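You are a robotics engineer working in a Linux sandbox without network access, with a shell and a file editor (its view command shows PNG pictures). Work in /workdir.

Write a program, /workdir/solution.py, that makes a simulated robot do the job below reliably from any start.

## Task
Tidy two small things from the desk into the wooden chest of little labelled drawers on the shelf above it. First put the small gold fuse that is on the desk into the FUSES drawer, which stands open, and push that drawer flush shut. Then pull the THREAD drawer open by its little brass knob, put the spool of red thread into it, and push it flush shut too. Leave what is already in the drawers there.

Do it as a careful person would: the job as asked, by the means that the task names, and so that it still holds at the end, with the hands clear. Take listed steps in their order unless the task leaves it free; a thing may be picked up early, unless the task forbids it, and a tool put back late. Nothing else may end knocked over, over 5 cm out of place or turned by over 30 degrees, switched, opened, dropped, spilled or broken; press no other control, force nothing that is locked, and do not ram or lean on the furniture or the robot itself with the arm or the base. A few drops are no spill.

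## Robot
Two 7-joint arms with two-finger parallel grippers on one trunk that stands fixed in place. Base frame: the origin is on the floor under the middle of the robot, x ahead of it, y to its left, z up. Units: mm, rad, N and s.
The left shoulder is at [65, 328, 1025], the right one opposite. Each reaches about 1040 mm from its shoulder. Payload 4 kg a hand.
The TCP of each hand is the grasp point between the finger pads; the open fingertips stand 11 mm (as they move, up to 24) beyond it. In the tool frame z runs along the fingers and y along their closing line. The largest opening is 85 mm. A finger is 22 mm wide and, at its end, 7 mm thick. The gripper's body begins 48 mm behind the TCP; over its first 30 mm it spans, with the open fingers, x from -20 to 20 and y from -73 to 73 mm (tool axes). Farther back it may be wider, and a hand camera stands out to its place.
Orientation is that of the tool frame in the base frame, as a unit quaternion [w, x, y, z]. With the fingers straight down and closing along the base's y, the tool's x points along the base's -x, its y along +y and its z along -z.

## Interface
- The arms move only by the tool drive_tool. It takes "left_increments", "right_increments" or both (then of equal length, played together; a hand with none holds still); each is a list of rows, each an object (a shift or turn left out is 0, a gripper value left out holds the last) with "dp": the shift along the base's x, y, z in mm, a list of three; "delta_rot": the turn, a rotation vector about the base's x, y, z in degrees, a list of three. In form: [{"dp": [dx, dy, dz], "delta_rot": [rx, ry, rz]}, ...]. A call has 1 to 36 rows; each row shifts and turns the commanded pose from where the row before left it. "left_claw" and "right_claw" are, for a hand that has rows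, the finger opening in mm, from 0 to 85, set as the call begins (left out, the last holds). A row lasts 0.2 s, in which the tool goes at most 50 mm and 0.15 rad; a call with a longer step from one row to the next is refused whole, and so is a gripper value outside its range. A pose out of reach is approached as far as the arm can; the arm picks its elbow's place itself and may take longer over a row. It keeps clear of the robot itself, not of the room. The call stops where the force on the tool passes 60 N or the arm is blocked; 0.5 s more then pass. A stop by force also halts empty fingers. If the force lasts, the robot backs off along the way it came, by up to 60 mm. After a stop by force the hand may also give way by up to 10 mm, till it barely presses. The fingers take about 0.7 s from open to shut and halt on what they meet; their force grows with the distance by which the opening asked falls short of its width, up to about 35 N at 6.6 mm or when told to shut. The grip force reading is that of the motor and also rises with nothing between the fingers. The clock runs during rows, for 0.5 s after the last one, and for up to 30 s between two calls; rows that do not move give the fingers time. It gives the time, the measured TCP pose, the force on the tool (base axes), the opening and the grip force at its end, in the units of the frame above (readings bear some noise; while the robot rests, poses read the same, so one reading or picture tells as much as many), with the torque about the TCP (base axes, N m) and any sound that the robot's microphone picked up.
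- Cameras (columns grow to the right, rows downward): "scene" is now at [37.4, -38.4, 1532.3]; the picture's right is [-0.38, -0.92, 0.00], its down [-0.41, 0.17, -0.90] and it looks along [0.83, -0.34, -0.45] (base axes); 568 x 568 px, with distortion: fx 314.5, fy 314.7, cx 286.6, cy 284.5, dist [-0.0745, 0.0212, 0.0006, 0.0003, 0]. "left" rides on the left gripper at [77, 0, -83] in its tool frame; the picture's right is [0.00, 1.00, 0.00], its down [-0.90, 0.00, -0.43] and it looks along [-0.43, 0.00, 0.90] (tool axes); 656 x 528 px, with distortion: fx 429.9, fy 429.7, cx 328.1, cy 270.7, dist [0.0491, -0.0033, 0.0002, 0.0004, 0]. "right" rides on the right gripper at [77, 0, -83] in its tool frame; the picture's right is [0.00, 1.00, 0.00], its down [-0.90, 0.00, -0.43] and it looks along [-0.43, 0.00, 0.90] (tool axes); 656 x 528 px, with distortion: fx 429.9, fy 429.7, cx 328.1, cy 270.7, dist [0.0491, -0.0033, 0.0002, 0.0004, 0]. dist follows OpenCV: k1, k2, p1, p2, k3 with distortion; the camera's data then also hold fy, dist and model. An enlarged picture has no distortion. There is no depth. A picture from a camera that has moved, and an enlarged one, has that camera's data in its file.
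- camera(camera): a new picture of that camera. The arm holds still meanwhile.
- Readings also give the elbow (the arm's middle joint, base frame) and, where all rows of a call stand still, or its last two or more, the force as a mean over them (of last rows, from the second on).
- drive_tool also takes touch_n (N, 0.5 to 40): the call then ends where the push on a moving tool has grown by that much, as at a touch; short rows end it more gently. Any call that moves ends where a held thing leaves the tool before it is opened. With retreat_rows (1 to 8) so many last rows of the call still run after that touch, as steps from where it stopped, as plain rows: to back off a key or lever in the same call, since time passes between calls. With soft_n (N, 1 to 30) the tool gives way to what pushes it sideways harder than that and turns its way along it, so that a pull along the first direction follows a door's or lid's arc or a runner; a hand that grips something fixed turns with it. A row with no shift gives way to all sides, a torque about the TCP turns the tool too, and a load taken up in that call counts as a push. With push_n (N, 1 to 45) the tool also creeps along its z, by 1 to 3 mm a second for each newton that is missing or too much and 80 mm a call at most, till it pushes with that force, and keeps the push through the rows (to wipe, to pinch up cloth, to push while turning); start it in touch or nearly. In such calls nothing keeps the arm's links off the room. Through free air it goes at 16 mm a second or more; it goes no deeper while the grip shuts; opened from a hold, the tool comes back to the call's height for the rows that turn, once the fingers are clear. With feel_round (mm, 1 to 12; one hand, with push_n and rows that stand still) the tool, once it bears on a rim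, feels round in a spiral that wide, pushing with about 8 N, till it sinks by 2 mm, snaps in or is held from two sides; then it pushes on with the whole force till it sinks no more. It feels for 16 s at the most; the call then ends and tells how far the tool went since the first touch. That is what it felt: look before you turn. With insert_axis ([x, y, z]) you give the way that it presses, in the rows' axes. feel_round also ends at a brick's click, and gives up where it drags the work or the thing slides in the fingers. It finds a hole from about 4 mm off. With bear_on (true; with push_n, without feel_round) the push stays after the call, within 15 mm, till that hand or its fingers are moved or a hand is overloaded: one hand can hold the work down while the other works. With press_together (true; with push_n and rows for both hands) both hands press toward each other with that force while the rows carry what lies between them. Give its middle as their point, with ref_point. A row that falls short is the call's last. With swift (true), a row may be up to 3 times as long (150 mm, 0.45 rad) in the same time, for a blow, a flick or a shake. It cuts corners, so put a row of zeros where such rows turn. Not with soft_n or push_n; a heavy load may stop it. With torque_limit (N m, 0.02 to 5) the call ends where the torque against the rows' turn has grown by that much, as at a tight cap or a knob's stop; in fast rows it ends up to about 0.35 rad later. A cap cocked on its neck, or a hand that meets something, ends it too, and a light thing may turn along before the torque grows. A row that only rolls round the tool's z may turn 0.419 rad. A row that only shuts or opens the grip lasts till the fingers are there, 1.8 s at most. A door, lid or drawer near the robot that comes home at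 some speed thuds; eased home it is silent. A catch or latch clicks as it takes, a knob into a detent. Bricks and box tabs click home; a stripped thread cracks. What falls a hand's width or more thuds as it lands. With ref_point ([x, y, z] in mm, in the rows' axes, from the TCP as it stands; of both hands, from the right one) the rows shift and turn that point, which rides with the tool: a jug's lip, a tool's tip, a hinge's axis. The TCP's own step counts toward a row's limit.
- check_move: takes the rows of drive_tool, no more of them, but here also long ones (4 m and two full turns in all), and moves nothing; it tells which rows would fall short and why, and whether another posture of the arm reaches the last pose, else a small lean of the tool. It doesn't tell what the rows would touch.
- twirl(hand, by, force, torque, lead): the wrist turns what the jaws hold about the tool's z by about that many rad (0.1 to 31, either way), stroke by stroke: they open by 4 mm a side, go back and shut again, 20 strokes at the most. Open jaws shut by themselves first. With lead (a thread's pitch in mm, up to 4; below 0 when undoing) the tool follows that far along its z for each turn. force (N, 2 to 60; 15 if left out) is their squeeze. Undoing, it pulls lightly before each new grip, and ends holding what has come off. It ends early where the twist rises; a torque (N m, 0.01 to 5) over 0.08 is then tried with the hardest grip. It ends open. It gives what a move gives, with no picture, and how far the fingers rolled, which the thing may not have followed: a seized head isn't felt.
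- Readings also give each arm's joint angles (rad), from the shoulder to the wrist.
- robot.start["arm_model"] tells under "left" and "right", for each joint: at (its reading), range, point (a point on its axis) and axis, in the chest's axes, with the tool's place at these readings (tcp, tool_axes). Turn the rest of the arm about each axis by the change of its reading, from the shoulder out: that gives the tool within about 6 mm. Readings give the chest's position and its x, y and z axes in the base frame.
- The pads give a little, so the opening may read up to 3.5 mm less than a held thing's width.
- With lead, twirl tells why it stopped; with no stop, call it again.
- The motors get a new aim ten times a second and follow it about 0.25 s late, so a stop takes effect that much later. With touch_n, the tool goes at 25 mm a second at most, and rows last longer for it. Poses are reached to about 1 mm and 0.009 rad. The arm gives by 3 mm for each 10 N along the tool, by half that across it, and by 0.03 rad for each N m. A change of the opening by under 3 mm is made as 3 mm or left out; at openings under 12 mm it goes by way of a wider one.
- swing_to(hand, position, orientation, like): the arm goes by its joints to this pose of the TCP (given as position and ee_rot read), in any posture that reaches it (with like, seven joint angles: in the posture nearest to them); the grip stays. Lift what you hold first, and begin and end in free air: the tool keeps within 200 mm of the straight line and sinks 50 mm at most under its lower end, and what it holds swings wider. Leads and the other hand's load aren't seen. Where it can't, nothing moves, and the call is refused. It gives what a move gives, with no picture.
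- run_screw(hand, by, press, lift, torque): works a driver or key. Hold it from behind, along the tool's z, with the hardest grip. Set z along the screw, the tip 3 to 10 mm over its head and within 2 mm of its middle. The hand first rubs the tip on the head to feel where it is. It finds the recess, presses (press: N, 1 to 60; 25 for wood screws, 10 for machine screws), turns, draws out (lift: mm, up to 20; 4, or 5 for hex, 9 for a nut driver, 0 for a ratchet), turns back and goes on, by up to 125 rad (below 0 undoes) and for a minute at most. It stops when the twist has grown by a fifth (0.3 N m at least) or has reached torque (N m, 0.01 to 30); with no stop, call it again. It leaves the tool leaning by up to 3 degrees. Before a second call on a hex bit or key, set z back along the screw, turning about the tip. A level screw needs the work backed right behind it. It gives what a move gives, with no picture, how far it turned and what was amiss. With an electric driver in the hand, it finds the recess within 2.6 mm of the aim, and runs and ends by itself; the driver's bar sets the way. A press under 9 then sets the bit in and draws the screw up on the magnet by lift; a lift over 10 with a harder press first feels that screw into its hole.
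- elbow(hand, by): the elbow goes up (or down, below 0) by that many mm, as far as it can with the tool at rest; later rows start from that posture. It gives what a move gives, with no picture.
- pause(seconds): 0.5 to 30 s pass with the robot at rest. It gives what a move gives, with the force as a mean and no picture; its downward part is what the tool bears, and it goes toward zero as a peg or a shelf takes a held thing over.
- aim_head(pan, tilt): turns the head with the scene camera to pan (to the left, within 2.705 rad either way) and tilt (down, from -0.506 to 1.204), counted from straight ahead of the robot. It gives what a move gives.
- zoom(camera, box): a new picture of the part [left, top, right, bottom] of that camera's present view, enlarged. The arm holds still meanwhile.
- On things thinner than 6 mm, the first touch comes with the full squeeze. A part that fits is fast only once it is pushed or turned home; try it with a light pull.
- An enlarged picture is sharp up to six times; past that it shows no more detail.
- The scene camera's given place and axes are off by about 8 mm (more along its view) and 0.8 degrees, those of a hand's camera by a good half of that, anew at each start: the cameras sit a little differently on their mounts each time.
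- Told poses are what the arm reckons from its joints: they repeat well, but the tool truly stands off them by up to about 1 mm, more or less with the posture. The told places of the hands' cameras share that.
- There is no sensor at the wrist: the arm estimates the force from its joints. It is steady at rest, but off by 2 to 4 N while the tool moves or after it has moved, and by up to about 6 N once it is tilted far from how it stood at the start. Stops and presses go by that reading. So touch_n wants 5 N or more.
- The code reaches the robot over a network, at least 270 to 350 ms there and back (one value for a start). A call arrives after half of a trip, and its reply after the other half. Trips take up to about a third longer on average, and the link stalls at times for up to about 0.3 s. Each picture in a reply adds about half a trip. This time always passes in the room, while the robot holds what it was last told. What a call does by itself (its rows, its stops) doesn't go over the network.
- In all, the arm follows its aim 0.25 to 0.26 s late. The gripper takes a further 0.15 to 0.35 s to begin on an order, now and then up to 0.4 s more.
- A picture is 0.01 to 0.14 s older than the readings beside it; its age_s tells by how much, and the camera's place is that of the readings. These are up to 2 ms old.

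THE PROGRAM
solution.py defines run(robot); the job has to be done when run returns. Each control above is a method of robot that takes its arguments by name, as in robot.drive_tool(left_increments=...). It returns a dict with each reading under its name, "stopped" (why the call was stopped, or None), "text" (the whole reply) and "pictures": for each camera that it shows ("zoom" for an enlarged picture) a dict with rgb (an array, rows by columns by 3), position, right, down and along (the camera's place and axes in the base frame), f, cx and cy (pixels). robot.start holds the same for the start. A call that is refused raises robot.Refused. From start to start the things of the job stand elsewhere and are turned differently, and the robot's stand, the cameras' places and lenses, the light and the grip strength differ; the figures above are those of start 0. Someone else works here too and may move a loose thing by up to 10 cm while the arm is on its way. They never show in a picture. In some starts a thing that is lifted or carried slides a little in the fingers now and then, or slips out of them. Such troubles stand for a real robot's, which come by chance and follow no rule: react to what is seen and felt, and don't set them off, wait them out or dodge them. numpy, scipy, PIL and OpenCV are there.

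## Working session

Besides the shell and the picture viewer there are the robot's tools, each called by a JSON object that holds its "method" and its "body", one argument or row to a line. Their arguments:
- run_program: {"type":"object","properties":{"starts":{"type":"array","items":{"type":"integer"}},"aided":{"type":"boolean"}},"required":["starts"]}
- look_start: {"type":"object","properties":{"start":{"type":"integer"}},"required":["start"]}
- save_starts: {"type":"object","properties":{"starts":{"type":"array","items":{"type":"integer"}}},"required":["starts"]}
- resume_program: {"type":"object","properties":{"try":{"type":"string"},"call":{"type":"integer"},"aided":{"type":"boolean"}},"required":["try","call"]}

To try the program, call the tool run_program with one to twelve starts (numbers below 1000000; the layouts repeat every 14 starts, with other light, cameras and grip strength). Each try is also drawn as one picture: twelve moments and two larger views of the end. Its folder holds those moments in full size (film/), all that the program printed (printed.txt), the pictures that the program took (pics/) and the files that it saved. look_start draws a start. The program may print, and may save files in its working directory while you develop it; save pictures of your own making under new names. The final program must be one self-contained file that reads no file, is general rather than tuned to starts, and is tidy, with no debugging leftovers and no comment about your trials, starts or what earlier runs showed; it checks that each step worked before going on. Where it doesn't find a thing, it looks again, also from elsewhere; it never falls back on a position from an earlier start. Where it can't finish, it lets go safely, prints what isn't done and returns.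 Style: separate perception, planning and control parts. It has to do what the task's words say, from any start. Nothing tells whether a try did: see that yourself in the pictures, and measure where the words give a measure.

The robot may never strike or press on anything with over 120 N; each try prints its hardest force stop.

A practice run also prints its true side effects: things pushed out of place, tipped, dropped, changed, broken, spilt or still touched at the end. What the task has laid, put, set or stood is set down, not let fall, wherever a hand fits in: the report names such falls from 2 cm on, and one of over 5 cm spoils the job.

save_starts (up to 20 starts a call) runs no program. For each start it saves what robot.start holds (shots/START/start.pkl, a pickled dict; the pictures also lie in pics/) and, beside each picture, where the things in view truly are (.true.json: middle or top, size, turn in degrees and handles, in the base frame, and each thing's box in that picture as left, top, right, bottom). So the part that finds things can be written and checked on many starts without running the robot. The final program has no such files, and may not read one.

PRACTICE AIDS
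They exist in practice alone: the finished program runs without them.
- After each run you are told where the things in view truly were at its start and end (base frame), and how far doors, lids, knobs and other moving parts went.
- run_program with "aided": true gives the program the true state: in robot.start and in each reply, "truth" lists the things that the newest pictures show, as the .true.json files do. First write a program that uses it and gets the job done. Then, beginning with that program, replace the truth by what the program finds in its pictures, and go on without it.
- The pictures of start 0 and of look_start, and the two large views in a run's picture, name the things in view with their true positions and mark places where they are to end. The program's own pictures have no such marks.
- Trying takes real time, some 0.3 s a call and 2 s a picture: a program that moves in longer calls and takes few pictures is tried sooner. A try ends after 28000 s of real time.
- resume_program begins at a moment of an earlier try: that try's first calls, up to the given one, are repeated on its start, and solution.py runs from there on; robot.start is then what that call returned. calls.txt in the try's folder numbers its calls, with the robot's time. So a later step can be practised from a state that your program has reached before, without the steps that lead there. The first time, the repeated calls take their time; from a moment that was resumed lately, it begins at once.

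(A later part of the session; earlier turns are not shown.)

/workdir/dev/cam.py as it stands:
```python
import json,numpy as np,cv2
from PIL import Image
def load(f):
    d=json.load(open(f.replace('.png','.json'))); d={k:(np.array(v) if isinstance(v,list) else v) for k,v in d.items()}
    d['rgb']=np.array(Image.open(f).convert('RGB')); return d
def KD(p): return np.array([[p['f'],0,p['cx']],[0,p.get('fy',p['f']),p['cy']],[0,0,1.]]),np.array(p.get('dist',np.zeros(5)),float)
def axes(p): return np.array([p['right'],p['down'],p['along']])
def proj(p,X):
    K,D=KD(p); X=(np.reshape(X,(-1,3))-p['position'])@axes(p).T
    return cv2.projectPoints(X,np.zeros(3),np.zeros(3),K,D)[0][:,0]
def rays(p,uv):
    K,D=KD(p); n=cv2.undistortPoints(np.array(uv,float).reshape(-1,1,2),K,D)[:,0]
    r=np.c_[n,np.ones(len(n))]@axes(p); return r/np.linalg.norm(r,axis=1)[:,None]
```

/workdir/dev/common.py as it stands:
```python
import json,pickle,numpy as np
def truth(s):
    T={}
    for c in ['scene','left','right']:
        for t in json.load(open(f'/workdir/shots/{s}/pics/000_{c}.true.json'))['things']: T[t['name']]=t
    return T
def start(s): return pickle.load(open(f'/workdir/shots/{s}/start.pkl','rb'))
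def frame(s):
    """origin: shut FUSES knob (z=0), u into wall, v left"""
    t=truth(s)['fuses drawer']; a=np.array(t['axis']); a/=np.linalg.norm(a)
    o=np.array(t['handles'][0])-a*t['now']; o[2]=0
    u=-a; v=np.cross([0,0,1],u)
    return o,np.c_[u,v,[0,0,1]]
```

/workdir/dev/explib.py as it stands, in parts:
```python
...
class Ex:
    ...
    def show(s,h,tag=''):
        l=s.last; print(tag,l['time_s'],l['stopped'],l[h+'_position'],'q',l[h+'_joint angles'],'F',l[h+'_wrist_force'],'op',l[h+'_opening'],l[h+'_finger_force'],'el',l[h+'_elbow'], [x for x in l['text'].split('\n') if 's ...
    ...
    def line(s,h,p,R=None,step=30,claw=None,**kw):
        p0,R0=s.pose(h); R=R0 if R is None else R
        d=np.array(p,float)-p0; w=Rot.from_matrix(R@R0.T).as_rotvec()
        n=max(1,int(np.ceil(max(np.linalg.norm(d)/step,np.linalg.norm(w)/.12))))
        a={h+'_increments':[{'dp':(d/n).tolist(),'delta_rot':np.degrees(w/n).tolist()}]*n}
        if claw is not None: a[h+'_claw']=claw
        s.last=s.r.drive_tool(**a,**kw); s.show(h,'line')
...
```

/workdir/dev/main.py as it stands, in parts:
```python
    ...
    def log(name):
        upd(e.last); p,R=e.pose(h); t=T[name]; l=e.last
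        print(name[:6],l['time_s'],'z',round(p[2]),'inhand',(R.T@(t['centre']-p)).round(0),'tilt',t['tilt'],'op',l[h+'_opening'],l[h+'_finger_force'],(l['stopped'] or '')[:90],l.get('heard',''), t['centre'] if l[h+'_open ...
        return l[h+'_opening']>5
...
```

```bash
mkdir -p /workdir/src; cd /workdir/src; cat > a_base.py <<'E'
"""Tidy a fuse and a spool of thread from the desk into their labelled drawers.

Parts, in this order: shapes and geometry, perception, planning, control, the job.
Lengths are in mm, forces in N, and headings and pitches in degrees.
"""
from dataclasses import dataclass, field
from functools import lru_cache

import cv2
import numpy as np
from scipy import ndimage
from scipy.optimize import least_squares
from scipy.spatial.transform import Rotation

# ======================================================================================
# Shapes and geometry
# ======================================================================================

UP = np.array([0.0, 0.0, 1.0])

# A drawer's axes: x into the chest, y to the left, z up, from the middle of its label.
CELL = np.array([105.0, 85.0])      # pitch of the drawers, across and up
LABEL = np.array([31.3, 7.5])       # half width and half height of a label
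DRAWER_HALF_WIDTH, DRAWER_LENGTH, DRAWER_WALL = 46.5, 155.0, 5.0
RIM_Z, FLOOR_Z, UNDERSIDE_Z = 17.0, -50.0, -55.0
KNOB_Z, KNOB_RADIUS, KNOB_HEAD, KNOB_LENGTH = -30.0, 10.0, 24.0, 32.0
DRAWER_TRAVEL = 115.0
SHELF_LEDGE, SHELF_DROP = 75.0, 100.0   # the shelf's front edge, and its underside below the lowest labels


class Trouble(Exception):
    """A step did not work."""


def unit(vector):
    return np.asarray(vector, float) / np.linalg.norm(vector)


def turn(axis, degrees):
    return Rotation.from_euler(axis, degrees, degrees=True).as_matrix()


def heading_of(vector):
    return float(np.degrees(np.arctan2(vector[1], vector[0])))


def wrap(degrees):
    return (degrees + 180.0) % 360.0 - 180.0


def tool_axes(heading, pitch, roll=0.0):
    """Fingers along the heading and pitched below level, with the hand's camera on top."""
    level = np.array([[0.0, 0.0, 1.0], [0.0, -1.0, 0.0], [1.0, 0.0, 0.0]])
    return turn("z", heading) @ turn("y", pitch) @ level @ turn("z", roll)


def ring(count):
    angles = np.linspace(0.0, 2 * np.pi, count, endpoint=False)
    return np.c_[np.cos(angles), np.sin(angles), np.zeros(count)]


@dataclass
class Pose:
    """A place with axes (as columns), in the base frame unless said otherwise."""
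    origin: np.ndarray
    axes: np.ndarray

    def out(self, local):
        return np.asarray(local, float) @ self.axes.T + self.origin

    def into(self, points):
        return (np.asarray(points, float) - self.origin) @ self.axes

    def shifted(self, shift):
        return Pose(self.origin + shift, self.axes)

    def at(self, local):
        return Pose(self.out(local), self.axes)

    def toward(self, other, share):
        spin = Rotation.from_matrix(other.axes @ self.axes.T).as_rotvec()
        return Pose(self.origin + share * (other.origin - self.origin),
                    Rotation.from_rotvec(share * spin).as_matrix() @ self.axes)

    def distance(self, other):
        """The shift in mm and the turn in rad between two poses."""
        return (np.linalg.norm(other.origin - self.origin),
                Rotation.from_matrix(other.axes @ self.axes.T).magnitude())


E
cat > b_chest.py <<'E'
# ======================================================================================
# Perception: pictures
# ======================================================================================

class View:
    """A picture with its camera. The mount error is shared by all views of that camera."""

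    def __init__(self, picture, mount_error=None):
        self.rgb = np.ascontiguousarray(picture["rgb"], np.uint8)
        self.size = np.array(self.rgb.shape[1::-1])
        self.focal = np.array([picture["f"], picture.get("fy", picture["f"])], float)
        self.centre = np.array([picture["cx"], picture["cy"]], float)
        self.dist = np.array(picture.get("dist", np.zeros(5)), float)
        axes = np.c_[picture["right"], picture["down"], picture["along"]]
        self.told = Pose(np.array(picture["position"], float), Rotation.from_matrix(axes).as_matrix())
        self.mount_error = np.zeros(6) if mount_error is None else mount_error

    def pose(self, error=None):
        error = self.mount_error if error is None else error
        return Pose(self.told.out(error[:3]),
                    self.told.axes @ Rotation.from_rotvec(error[3:], degrees=True).as_matrix())

    def project(self, points, error=None):
        local = self.pose(error).into(points)
        x, y = np.moveaxis(local[..., :2] / np.maximum(local[..., 2:], 1e-3), -1, 0)
        k1, k2, p1, p2, k3 = self.dist
        r2 = np.minimum(x * x + y * y, 3.0)
        radial = 1 + r2 * (k1 + r2 * (k2 + r2 * k3))
        bent = np.stack([x * radial + 2 * p1 * x * y + p2 * (r2 + 2 * x * x),
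                         y * radial + 2 * p2 * x * y + p1 * (r2 + 2 * y * y)], -1)
        return bent * self.focal + self.centre

    def rays(self, pixels):
        matrix = np.array([[self.focal[0], 0, self.centre[0]], [0, self.focal[1], self.centre[1]], [0, 0, 1]])
        flat = cv2.undistortPoints(np.reshape(pixels, (-1, 1, 2)).astype(float), matrix, self.dist)[:, 0]
        return np.c_[flat, np.ones(len(flat))] @ self.pose().axes.T

    def on_level(self, pixels, z):
        """Where the pixels' rays meet the level plane at height z."""
        rays, eye = self.rays(pixels), self.pose().origin
        return eye + rays * (z - eye[2]) / np.minimum(rays[:, 2:], -1e-3)

    def shows(self, points, margin=0.0):
        pixels = self.project(points)
        return ((pixels >= margin) & (pixels <= self.size - 1 - margin)).all(-1)

    def sample(self, image, points, outside=0.0):
        """The values of an image of this view at a 2D array of points."""
        pixels = np.clip(self.project(points), -9, 9999).astype(np.float32)
        return cv2.remap(image, pixels, None, cv2.INTER_LINEAR, borderValue=(outside,) * 3)


def blur(image, sigma):
    return cv2.GaussianBlur(np.asarray(image, np.float32), (0, 0), sigma)


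def plane_grid(origin, rows_axis, columns_axis, rows, columns):
    return origin + np.multiply.outer(rows, rows_axis)[:, None] + np.multiply.outer(columns, columns_axis)[None]


# ======================================================================================
# Perception: the chest of drawers
# ======================================================================================

LABEL_CORNERS = np.c_[np.zeros(4), LABEL * [[1, 1], [-1, 1], [-1, -1], [1, -1]]]


@dataclass
class Chest:
    """The plane of the shut fronts, with its origin on the label of cell (0, 0)."""
    origin: np.ndarray
    heading: float
    cells: list = field(default_factory=list)
    openings: dict = field(default_factory=dict)

    @property
    def frame(self):
        return Pose(self.origin, turn("z", self.heading))

    def slot(self, cell):
        return self.frame.at([0.0, *(CELL * cell)])

    def drawer(self, cell, opening=None):
        return self.slot(cell).at([-(self.openings.get(cell, 0.0) if opening is None else opening), 0, 0])


def paleness(view):
    return view.rgb[..., 2].astype(np.float32)


def label_blobs(view):
    """Middles and areas (px) of oblong pale patches on a wood-coloured ground."""
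    pale, rgb = blur(paleness(view), 0.7), view.rgb.astype(np.float32)
    span = int(view.focal[0] / 20) | 1
    ground = cv2.medianBlur(pale.astype(np.uint8), min(2 * span + 1, 151)).astype(np.float32)
    close = np.ones((3, int(view.focal[0] / 110) | 1), np.uint8)
    mask = cv2.morphologyEx((pale > 1.7 * ground + 12).astype(np.uint8), cv2.MORPH_CLOSE, close)
    blobs = []
    for contour in cv2.findContours(mask, cv2.RETR_EXTERNAL, cv2.CHAIN_APPROX_SIMPLE)[0]:
        middle, sides, _ = cv2.minAreaRect(contour)
        short, long = sorted(np.add(sides, 1.0))
        if not (0.025 < long / view.focal[0] < 0.2 and 2.0 < long / short < 7.0):
            continue
        x, y, w, h = cv2.boundingRect(contour)
        around = rgb[max(y - h, 0):y + 2 * h, max(x - h, 0):x + w + h].reshape(-1, 3)
        red, green, blue = np.median(around, axis=0)
        if w > h and red > 1.15 * green > 1.15 * blue:
            blobs.append([*middle, long * short])
    return np.reshape(blobs, (-1, 3))


def guess_chest(view):
    """The upright plane on which most label blobs fall into the drawers' lattice."""
    blobs = label_blobs(view)
    if len(blobs) < 6:
        return None
    rays, eye = view.rays(blobs[:, :2]), view.pose().origin
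    depths = np.arange(350.0, 1500.0, 4.0)
    best_score, best = 0.0, None
    for heading in heading_of(np.median(rays, axis=0)) + np.arange(-60.0, 60.0):
        local = rays @ turn("z", heading)
        ahead = np.maximum(local[:, 0], 0.05)
        spots = depths[:, None, None] * (local[:, 1:] / ahead[:, None])
        areas = blobs[:, 2] * (depths[:, None] / view.focal[0]) ** 2 / ahead ** 3
        weights = np.exp(-2 * np.log(areas / (4.8 * LABEL.prod())) ** 2)
        phases = (np.exp(2j * np.pi * spots / CELL) * weights[..., None]).sum(1)
        scores = np.abs(phases).sum(1) / 2
        k = scores.argmax()
        if scores[k] > best_score:
            best_score, best = scores[k], (heading, depths[k], np.angle(phases[k]) / (2 * np.pi) * CELL, spots[k])
    if best_score < 4.0:
        return None
    heading, depth, offset, spots = best
    steps = (spots - offset) / CELL
    cells = np.round(steps)[(np.abs(steps - np.round(steps)) * CELL).max(1) < 12].astype(int)
    cells = [tuple(map(int, c)) for c in cells if (np.abs(cells - c).sum(1) == 1).any()]
    if len(cells) < 6:
        return None
    return Chest(eye + turn("z", heading) @ [depth, *offset], heading, cells)


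def label_patch(view, drawer, margin, step):
    """The drawer's front around its label, seen square on."""
    across, up = (np.arange(-round((half + margin) / step), round((half + margin) / step) + 1) * step
                  for half in LABEL)
    return view.sample(paleness(view), plane_grid(drawer.origin, -UP, -drawer.axes[:, 1], up, across))


def edge_line(patch, expected, span):
    """The line (offset, slope) along which the patch turns pale, going down its rows near a given one."""
    first = int(round(expected)) - 6
    band = np.gradient(blur(patch, 1.0), axis=0)[first:first + 13, span]
    peak = np.clip(band.argmax(0), 2, 10)
    near = np.arange(-2, 3)[:, None] + peak
    weights = np.maximum(np.take_along_axis(band, near, 0), 1e-3) ** 2
    rows = first + (weights * near).sum(0) / weights.sum(0)
    slope, offset = np.polyfit(span, rows, 1)
    return offset, slope, np.std(rows - offset - slope * span)


def measure_label(view, drawer, reach):
    """The pixels of the corners of the label that lies within reach of its expected place, or None."""
    step, border = 0.5, 5.0
    if not view.shows(drawer.out(LABEL_CORNERS * 1.1), 3).all():
        return None
    patch = label_patch(view, drawer, reach + border, step)
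    rim, (wide, high) = int(border / step), np.round(2 * LABEL / step).astype(int)
    template = np.pad(np.ones((high, wide), np.float32), rim)
    filled = cv2.morphologyEx(patch, cv2.MORPH_CLOSE, np.ones((9, 13), np.uint8))
    _, likeness, _, (left, top) = cv2.minMaxLoc(cv2.matchTemplate(filled, template, cv2.TM_CCOEFF_NORMED))
    if likeness < 0.8:
        return None
    left, top, (rows, columns) = left + rim, top + rim, patch.shape
    along, down = np.arange(left + 6, left + wide - 6), np.arange(top + 4, top + high - 4)
    lines = [edge_line(filled, top - 0.5, along), edge_line(-filled, top + high - 0.5, along),
             edge_line(filled.T, left - 0.5, down), edge_line(-filled.T, left + wide - 0.5, down)]
    if max(line[2] for line in lines) > 1.0:
        return None
    corners = []
    for level, side in ((0, 2), (0, 3), (1, 3), (1, 2)):
        row = lines[level][0] + lines[level][1] * (left if side == 2 else left + wide)
        column = lines[side][0] + lines[side][1] * (top + high / 2)
        corners.append([0.0, ((columns - 1) / 2 - column) * step, ((rows - 1) / 2 - row) * step])
    return view.project(drawer.out(corners))


def shut_labels(view, chest, cells, reach):
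    found = {cell: measure_label(view, chest.slot(cell), reach) for cell in cells
             if chest.openings.get(cell, 0.0) < 0.5}
    return {cell: corners for cell, corners in found.items() if corners is not None}


def fit_chest(views, chest, reach, with_mount):
    """Refit the chest's place, and the views' mount error if asked, to the labels that they show."""
    seen = [(view, shut_labels(view, chest, chest.cells, reach)) for view in views]
    seen = [(view, labels) for view, labels in seen if len(labels) >= 2]
    if len(seen) < (3 if with_mount else 1):
        raise Trouble("too few labels of the chest were seen")
    data = [(view, np.vstack([LABEL_CORNERS + [0.0, *(CELL * cell)] for cell in labels]),
             np.vstack(list(labels.values()))) for view, labels in seen]

    def misses(x):
        frame = Pose(x[:3], turn("z", x[3]))
        errors = x[4:10] + x[10:].reshape(-1, 6) if with_mount else [None] * len(data)
        terms = [(view.project(frame.out(local), error) - pixels).ravel()
                 for (view, local, pixels), error in zip(data, errors)]
        if with_mount:      # a mount sits within a few mm; each told pose may stray a little more
            terms += [x[4:10] / np.repeat([8.0, 1.0], 3), (x[10:].reshape(-1, 6) / np.repeat([0.6, 0.12], 3)).ravel()]
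        return np.concatenate(terms)

    first = np.r_[chest.origin, chest.heading]
    if with_mount:
        first = np.r_[first, views[0].mount_error, np.zeros(6 * len(data))]
    fit = least_squares(misses, first, loss="soft_l1", f_scale=1.0)
    if np.median(np.abs(fit.fun)) > 1.5:
        raise Trouble("the labels do not fit the chest's lattice")
    chest.origin, chest.heading = fit.x[:3], fit.x[3]
    if with_mount:
        views[0].mount_error[:] = fit.x[4:10]
    return {cell for _, labels in seen for cell in labels}


def measure_opening(view, chest, cell):
    """How far a drawer stands out, from its label and the shut labels around it; None if unseen."""
    others = shut_labels(view, chest, [c for c in chest.cells if c != cell], 5.0)
    error = view.mount_error
    if len(others) >= 2:
        points = np.vstack([chest.slot(c).out(LABEL_CORNERS) for c in others])
        pixels = np.vstack(list(others.values()))
        error = least_squares(lambda e: np.r_[(view.project(points, e) - pixels).ravel(),
                                              (e - view.mount_error) / np.repeat([2.0, 0.3], 3)],
                              error, loss="soft_l1").x
    best_miss, best = 1.2, None
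    for guess in np.arange(0.0, DRAWER_TRAVEL + 5, 8.0):
        corners = measure_label(view, chest.drawer(cell, guess), 6.0)
        if corners is not None:
            fit = least_squares(lambda x: (view.project(chest.drawer(cell, x[0]).out(LABEL_CORNERS), error)
                                           - corners).ravel(), [guess])
            distance = np.linalg.norm(chest.drawer(cell, guess).origin - view.pose().origin)
            miss = np.sqrt(np.mean(fit.fun ** 2)) * distance / view.focal[0]
            if miss < best_miss:
                best_miss, best = miss, float(fit.x[0])
    return best


def inked_part(ink):
    """The part of an image that bears ink, at a standard size, with its mean taken off."""
    rows, columns = (np.flatnonzero((ink > 0.5).any(axis)) for axis in (1, 0))
    if len(rows) < 3 or len(columns) < 3:
        return np.zeros((16, 96), np.float32)
    part = blur(cv2.resize(ink[rows[0]:rows[-1] + 1, columns[0]:columns[-1] + 1], (96, 16),
                           interpolation=cv2.INTER_AREA), 1.0)
    return (part - part.mean()) / np.linalg.norm(part - part.mean())


@lru_cache(None)
def printed(word):
    canvas = np.zeros((120, 80 * len(word) + 40), np.uint8)
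    cv2.putText(canvas, word, (20, 95), cv2.FONT_HERSHEY_SIMPLEX, 3.0, 255, 10, cv2.LINE_AA)
    return inked_part(canvas.astype(np.float32) / 255)


def word_likeness(view, drawer, word):
    """How much the label of this drawer reads like the word, from -1 to 1."""
    patch = label_patch(view, drawer, -1.2, 0.25)
    dark, pale = np.percentile(patch, [3, 90])
    return float((inked_part(np.clip((pale - patch) / max(pale - dark, 1.0), 0, 1)) * printed(word)).sum())


E
cd ../dev; cat > lib.py <<'E'
import glob,sys,json
import numpy as np
from PIL import Image
src=''.join(open(f).read() for f in sorted(glob.glob('/workdir/src/[a-z]_*.py')))
exec(compile(src,'sol','exec'))
from cam import load
from common import truth,frame
import common
np.set_printoptions(precision=2,suppress=True,linewidth=160)
def save(a,n='m'): Image.fromarray(np.clip(a,0,255).astype(np.uint8)).save(f'/workdir/pics/{n}.png')
def tile(ims,cols):
    ims=[np.dstack([i]*3) if i.ndim==2 else i for i in ims]
    h=max(i.shape[0] for i in ims);w=max(i.shape[1] for i in ims)
    W=np.zeros((h*((len(ims)+cols-1)//cols),w*cols,3),np.uint8)
    for k,i in enumerate(ims): W[h*(k//cols):h*(k//cols)+i.shape[0],w*(k%cols):w*(k%cols)+i.shape[1]]=np.clip(i,0,255)
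    return W
def true_chest(s):
    o,R=frame(s%14); return Chest(o+R@[24,0,1289],heading_of(R[:,0]),[(i,j) for i in range(-1,5) for j in range(4)],{(0,0):110.})
E
cat > t3.py <<'E'
from lib import *
import time
for s in range(14):
    v=View(common.start(s)['pictures']['scene']); t=time.time()
    c=guess_chest(v); T=true_chest(s)
    if c is None: print(s,len(label_blobs(v)),None); continue
    e=T.frame.into(c.slot(c.cells[0]).origin); e[1:]-=np.round(e[1:]/CELL)*CELL
    print(s,len(label_blobs(v)),len(c.cells),round(c.heading-T.heading,1),e,round(time.time()-t,2))
v=View(load('../runs/002_start8/pics/001_zoom.png'));c=guess_chest(v);print(c)
print(len(fit_chest([v],c,12,False)),c.origin,c.heading)
allc=[(i,j) for i in range(min(x[0] for x in c.cells),max(x[0] for x in c.cells)+1) for j in range(min(x[1] for x in c.cells),max(x[1] for x in c.cells)+1)]
for cell in allc:
    o=measure_opening(v,c,cell)
    print(cell,o and round(o,1),o is not None and [round(word_likeness(v,c.drawer(cell,o),w),2) for w in('FUSES','THREAD')],end='; ')
E
python3 t3.py
```

```text
0 34 22 3.0 [24.3   5.63  3.69] 0.15
1 31 21 -1.8 [-30.06   2.87   2.46] 0.12
2 25 18 1.1 [  9.02   0.34 -14.67] 0.1
3 28 23 -2.1 [-29.14 -18.78   5.01] 0.11
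4 28 21 0.7 [-9.79 15.43 16.77] 0.11
5 30 21 -5.3 [-40.17 -16.11  14.29] 0.12
6 33 20 4.8 [36.1  -4.   13.74] 0.13
7 25 19 -1.6 [-11.15   5.35  -5.18] 0.1
8 31 23 -1.2 [-19.36  15.48  27.59] 0.12
9 31 23 3.8 [19.07  7.59 18.26] 0.12
10 31 23 -1.8 [-23.89  -8.82   7.83] 0.13
11 33 19 -7.1 [22.93  2.64 14.91] 0.13
12 28 22 -4.0 [-34.54  -6.44   4.08] 0.11
13 35 23 -3.6 [-33.3    5.52  11.99] 0.13
Chest(origin=array([ 922.34,  -43.39, 1484.87]), heading=np.float64(-0.3775135269929777), cells=[(0, -2), (2, -2), (3, -2), (4, -2), (5, -2), (0, -1), (1, -1), (2, -1), (3, -1), (4, -1), (5, -1), (0, 0), (1, 0), (2, 0), (3, 0), (4, 0), (5, 0), (5, 1), (4, 1), (3, 1), (2, 1), (1, 1), (0, 1)], openings={})
23 [ 928.38  -45.31 1485.66] 0.9339844508140851
(0, -2) -0.7 [-0.07, 0.83]; (0, -1) 1.2 [-0.04, 0.42]; (0, 0) 7.3 [0.26, -0.03]; (0, 1) 1.5 [0.16, 0.1]; (1, -2) 113.3 [0.91, -0.04]; (1, -1) 0.0 [0.29, -0.07]; (1, 0) 1.6 [0.21, -0.23]; (1, 1) -1.7 [0.21, 0.03]; (2, -2) -1.1 [0.15, -0.1]; (2, -1) -0.4 [0.21, 0.1]; (2, 0) 4.0 [0.19, -0.17]; (2, 1) 0.8 [0.15, 0.13]; (3, -2) -1.2 [-0.02, 0.04]; (3, -1) 0.6 [-0.04, -0.0]; (3, 0) 1.2 [0.14, 0.12]; (3, 1) 1.5 [0.1, 0.06]; (4, -2) -1.2 [0.01, 0.07]; (4, -1) -0.3 [0.16, -0.03]; (4, 0) 0.4 [0.21, -0.13]; (4, 1) 2.1 [0.24, -0.03]; (5, -2) -1.3 [0.21, -0.07]; (5, -1) -0.5 [0.38, 0.11]; (5, 0) 0.3 [0.01, -0.22]; (5, 1) 1.5 [0.04, 0.14]; 
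```

```bash
cd /workdir && ls -la . dev src runs && cat src/a_base.py
```

```text
.:
total 40
drwxr-xr-x  8 agent agent 4096 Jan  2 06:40 .
drwxr-xr-x 22 root  root  4096 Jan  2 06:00 ..
drwxr-xr-x  2 agent agent 4096 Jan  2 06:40 dev
drwxr-xr-x  2 agent agent 4096 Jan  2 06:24 pics
drwxr-xr-x 13 agent agent 4096 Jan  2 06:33 runs
drwxr-xr-x 16 agent agent 4096 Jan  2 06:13 shots
-rw-r--r--  1 agent agent 5908 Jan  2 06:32 solution.py
drwxr-xr-x  2 agent agent 4096 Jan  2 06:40 src
drwxr-xr-x  3 agent agent 4096 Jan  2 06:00 start0

dev:
total 52
drwxr-xr-x 2 agent agent 4096 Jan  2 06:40 .
drwxr-xr-x 8 agent agent 4096 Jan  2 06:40 ..
-rw-r--r-- 1 agent agent 3274 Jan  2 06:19 ba.py
-rw-r--r-- 1 agent agent  767 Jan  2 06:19 cam.py
-rw-r--r-- 1 agent agent  554 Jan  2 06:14 common.py
-rw-r--r-- 1 agent agent 1793 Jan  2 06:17 explib.py
-rw-r--r-- 1 agent agent 1981 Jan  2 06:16 kin.py
-rw-r--r-- 1 agent agent  895 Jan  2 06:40 lib.py
-rw-r--r-- 1 agent agent 2134 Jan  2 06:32 main.py
-rw-r--r-- 1 agent agent  683 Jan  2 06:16 mont.py
-rw-r--r-- 1 agent agent  895 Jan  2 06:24 t1.py
-rw-r--r-- 1 agent agent 1880 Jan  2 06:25 t2.py
-rw-r--r-- 1 agent agent  871 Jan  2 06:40 t3.py

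runs:
total 52
drwxr-xr-x 13 agent agent 4096 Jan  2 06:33 .
drwxr-xr-x  8 agent agent 4096 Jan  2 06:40 ..
drwxr-xr-x  4 agent agent 4096 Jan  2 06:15 002_start8
drwxr-xr-x  4 agent agent 4096 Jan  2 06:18 003_start8
drwxr-xr-x  4 agent agent 4096 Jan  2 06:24 004_start8
drwxr-xr-x  4 agent agent 4096 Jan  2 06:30 005_start0
drwxr-xr-x  4 agent agent 4096 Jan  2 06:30 005_start9
drwxr-xr-x  4 agent agent 4096 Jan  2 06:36 006_start15
drwxr-xr-x  4 agent agent 4096 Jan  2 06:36 006_start18
drwxr-xr-x  4 agent agent 4096 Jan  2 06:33 006_start20
drwxr-xr-x  4 agent agent 4096 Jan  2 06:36 006_start23
drwxr-xr-x  4 agent agent 4096 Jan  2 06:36 006_start24
drwxr-xr-x  4 agent agent 4096 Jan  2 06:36 006_start9

src:
total 28
drwxr-xr-x 2 agent agent  4096 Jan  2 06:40 .
drwxr-xr-x 8 agent agent  4096 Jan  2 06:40 ..
-rw-r--r-- 1 agent agent  3072 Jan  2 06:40 a_base.py
-rw-r--r-- 1 agent agent 13186 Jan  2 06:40 b_chest.py
"""Tidy a fuse and a spool of thread from the desk into their labelled drawers.

Parts, in this order: shapes and geometry, perception, planning, control, the job.
Lengths are in mm, forces in N, and headings and pitches in degrees.
"""
from dataclasses import dataclass, field
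from functools import lru_cache

import cv2
import numpy as np
from scipy import ndimage
from scipy.optimize import least_squares
from scipy.spatial.transform import Rotation

# ======================================================================================
# Shapes and geometry
# ======================================================================================

UP = np.array([0.0, 0.0, 1.0])

# A drawer's axes: x into the chest, y to the left, z up, from the middle of its label.
CELL = np.array([105.0, 85.0])      # pitch of the drawers, across and up
LABEL = np.array([31.3, 7.5])       # half width and half height of a label
DRAWER_HALF_WIDTH, DRAWER_LENGTH, DRAWER_WALL = 46.5, 155.0, 5.0
RIM_Z, FLOOR_Z, UNDERSIDE_Z = 17.0, -50.0, -55.0
KNOB_Z, KNOB_RADIUS, KNOB_HEAD, KNOB_LENGTH = -30.0, 10.0, 24.0, 32.0
DRAWER_TRAVEL = 115.0
SHELF_LEDGE, SHELF_DROP = 75.0, 100.0   # the shelf's front edge, and its underside below the lowest labels


class Trouble(Exception):
    """A step did not work."""


def unit(vector):
    return np.asarray(vector, float) / np.linalg.norm(vector)


def turn(axis, degrees):
    return Rotation.from_euler(axis, degrees, degrees=True).as_matrix()


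def heading_of(vector):
    return float(np.degrees(np.arctan2(vector[1], vector[0])))


def wrap(degrees):
    return (degrees + 180.0) % 360.0 - 180.0


def tool_axes(heading, pitch, roll=0.0):
    """Fingers along the heading and pitched below level, with the hand's camera on top."""
    level = np.array([[0.0, 0.0, 1.0], [0.0, -1.0, 0.0], [1.0, 0.0, 0.0]])
    return turn("z", heading) @ turn("y", pitch) @ level @ turn("z", roll)


def ring(count):
    angles = np.linspace(0.0, 2 * np.pi, count, endpoint=False)
    return np.c_[np.cos(angles), np.sin(angles), np.zeros(count)]


@dataclass
class Pose:
    """A place with axes (as columns), in the base frame unless said otherwise."""
    origin: np.ndarray
    axes: np.ndarray

    def out(self, local):
        return np.asarray(local, float) @ self.axes.T + self.origin

    def into(self, points):
        return (np.asarray(points, float) - self.origin) @ self.axes

    def shifted(self, shift):
        return Pose(self.origin + shift, self.axes)

    def at(self, local):
        return Pose(self.out(local), self.axes)

    def toward(self, other, share):
        spin = Rotation.from_matrix(other.axes @ self.axes.T).as_rotvec()
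        return Pose(self.origin + share * (other.origin - self.origin),
                    Rotation.from_rotvec(share * spin).as_matrix() @ self.axes)

    def distance(self, other):
        """The shift in mm and the turn in rad between two poses."""
        return (np.linalg.norm(other.origin - self.origin),
                Rotation.from_matrix(other.axes @ self.axes.T).magnitude())
```

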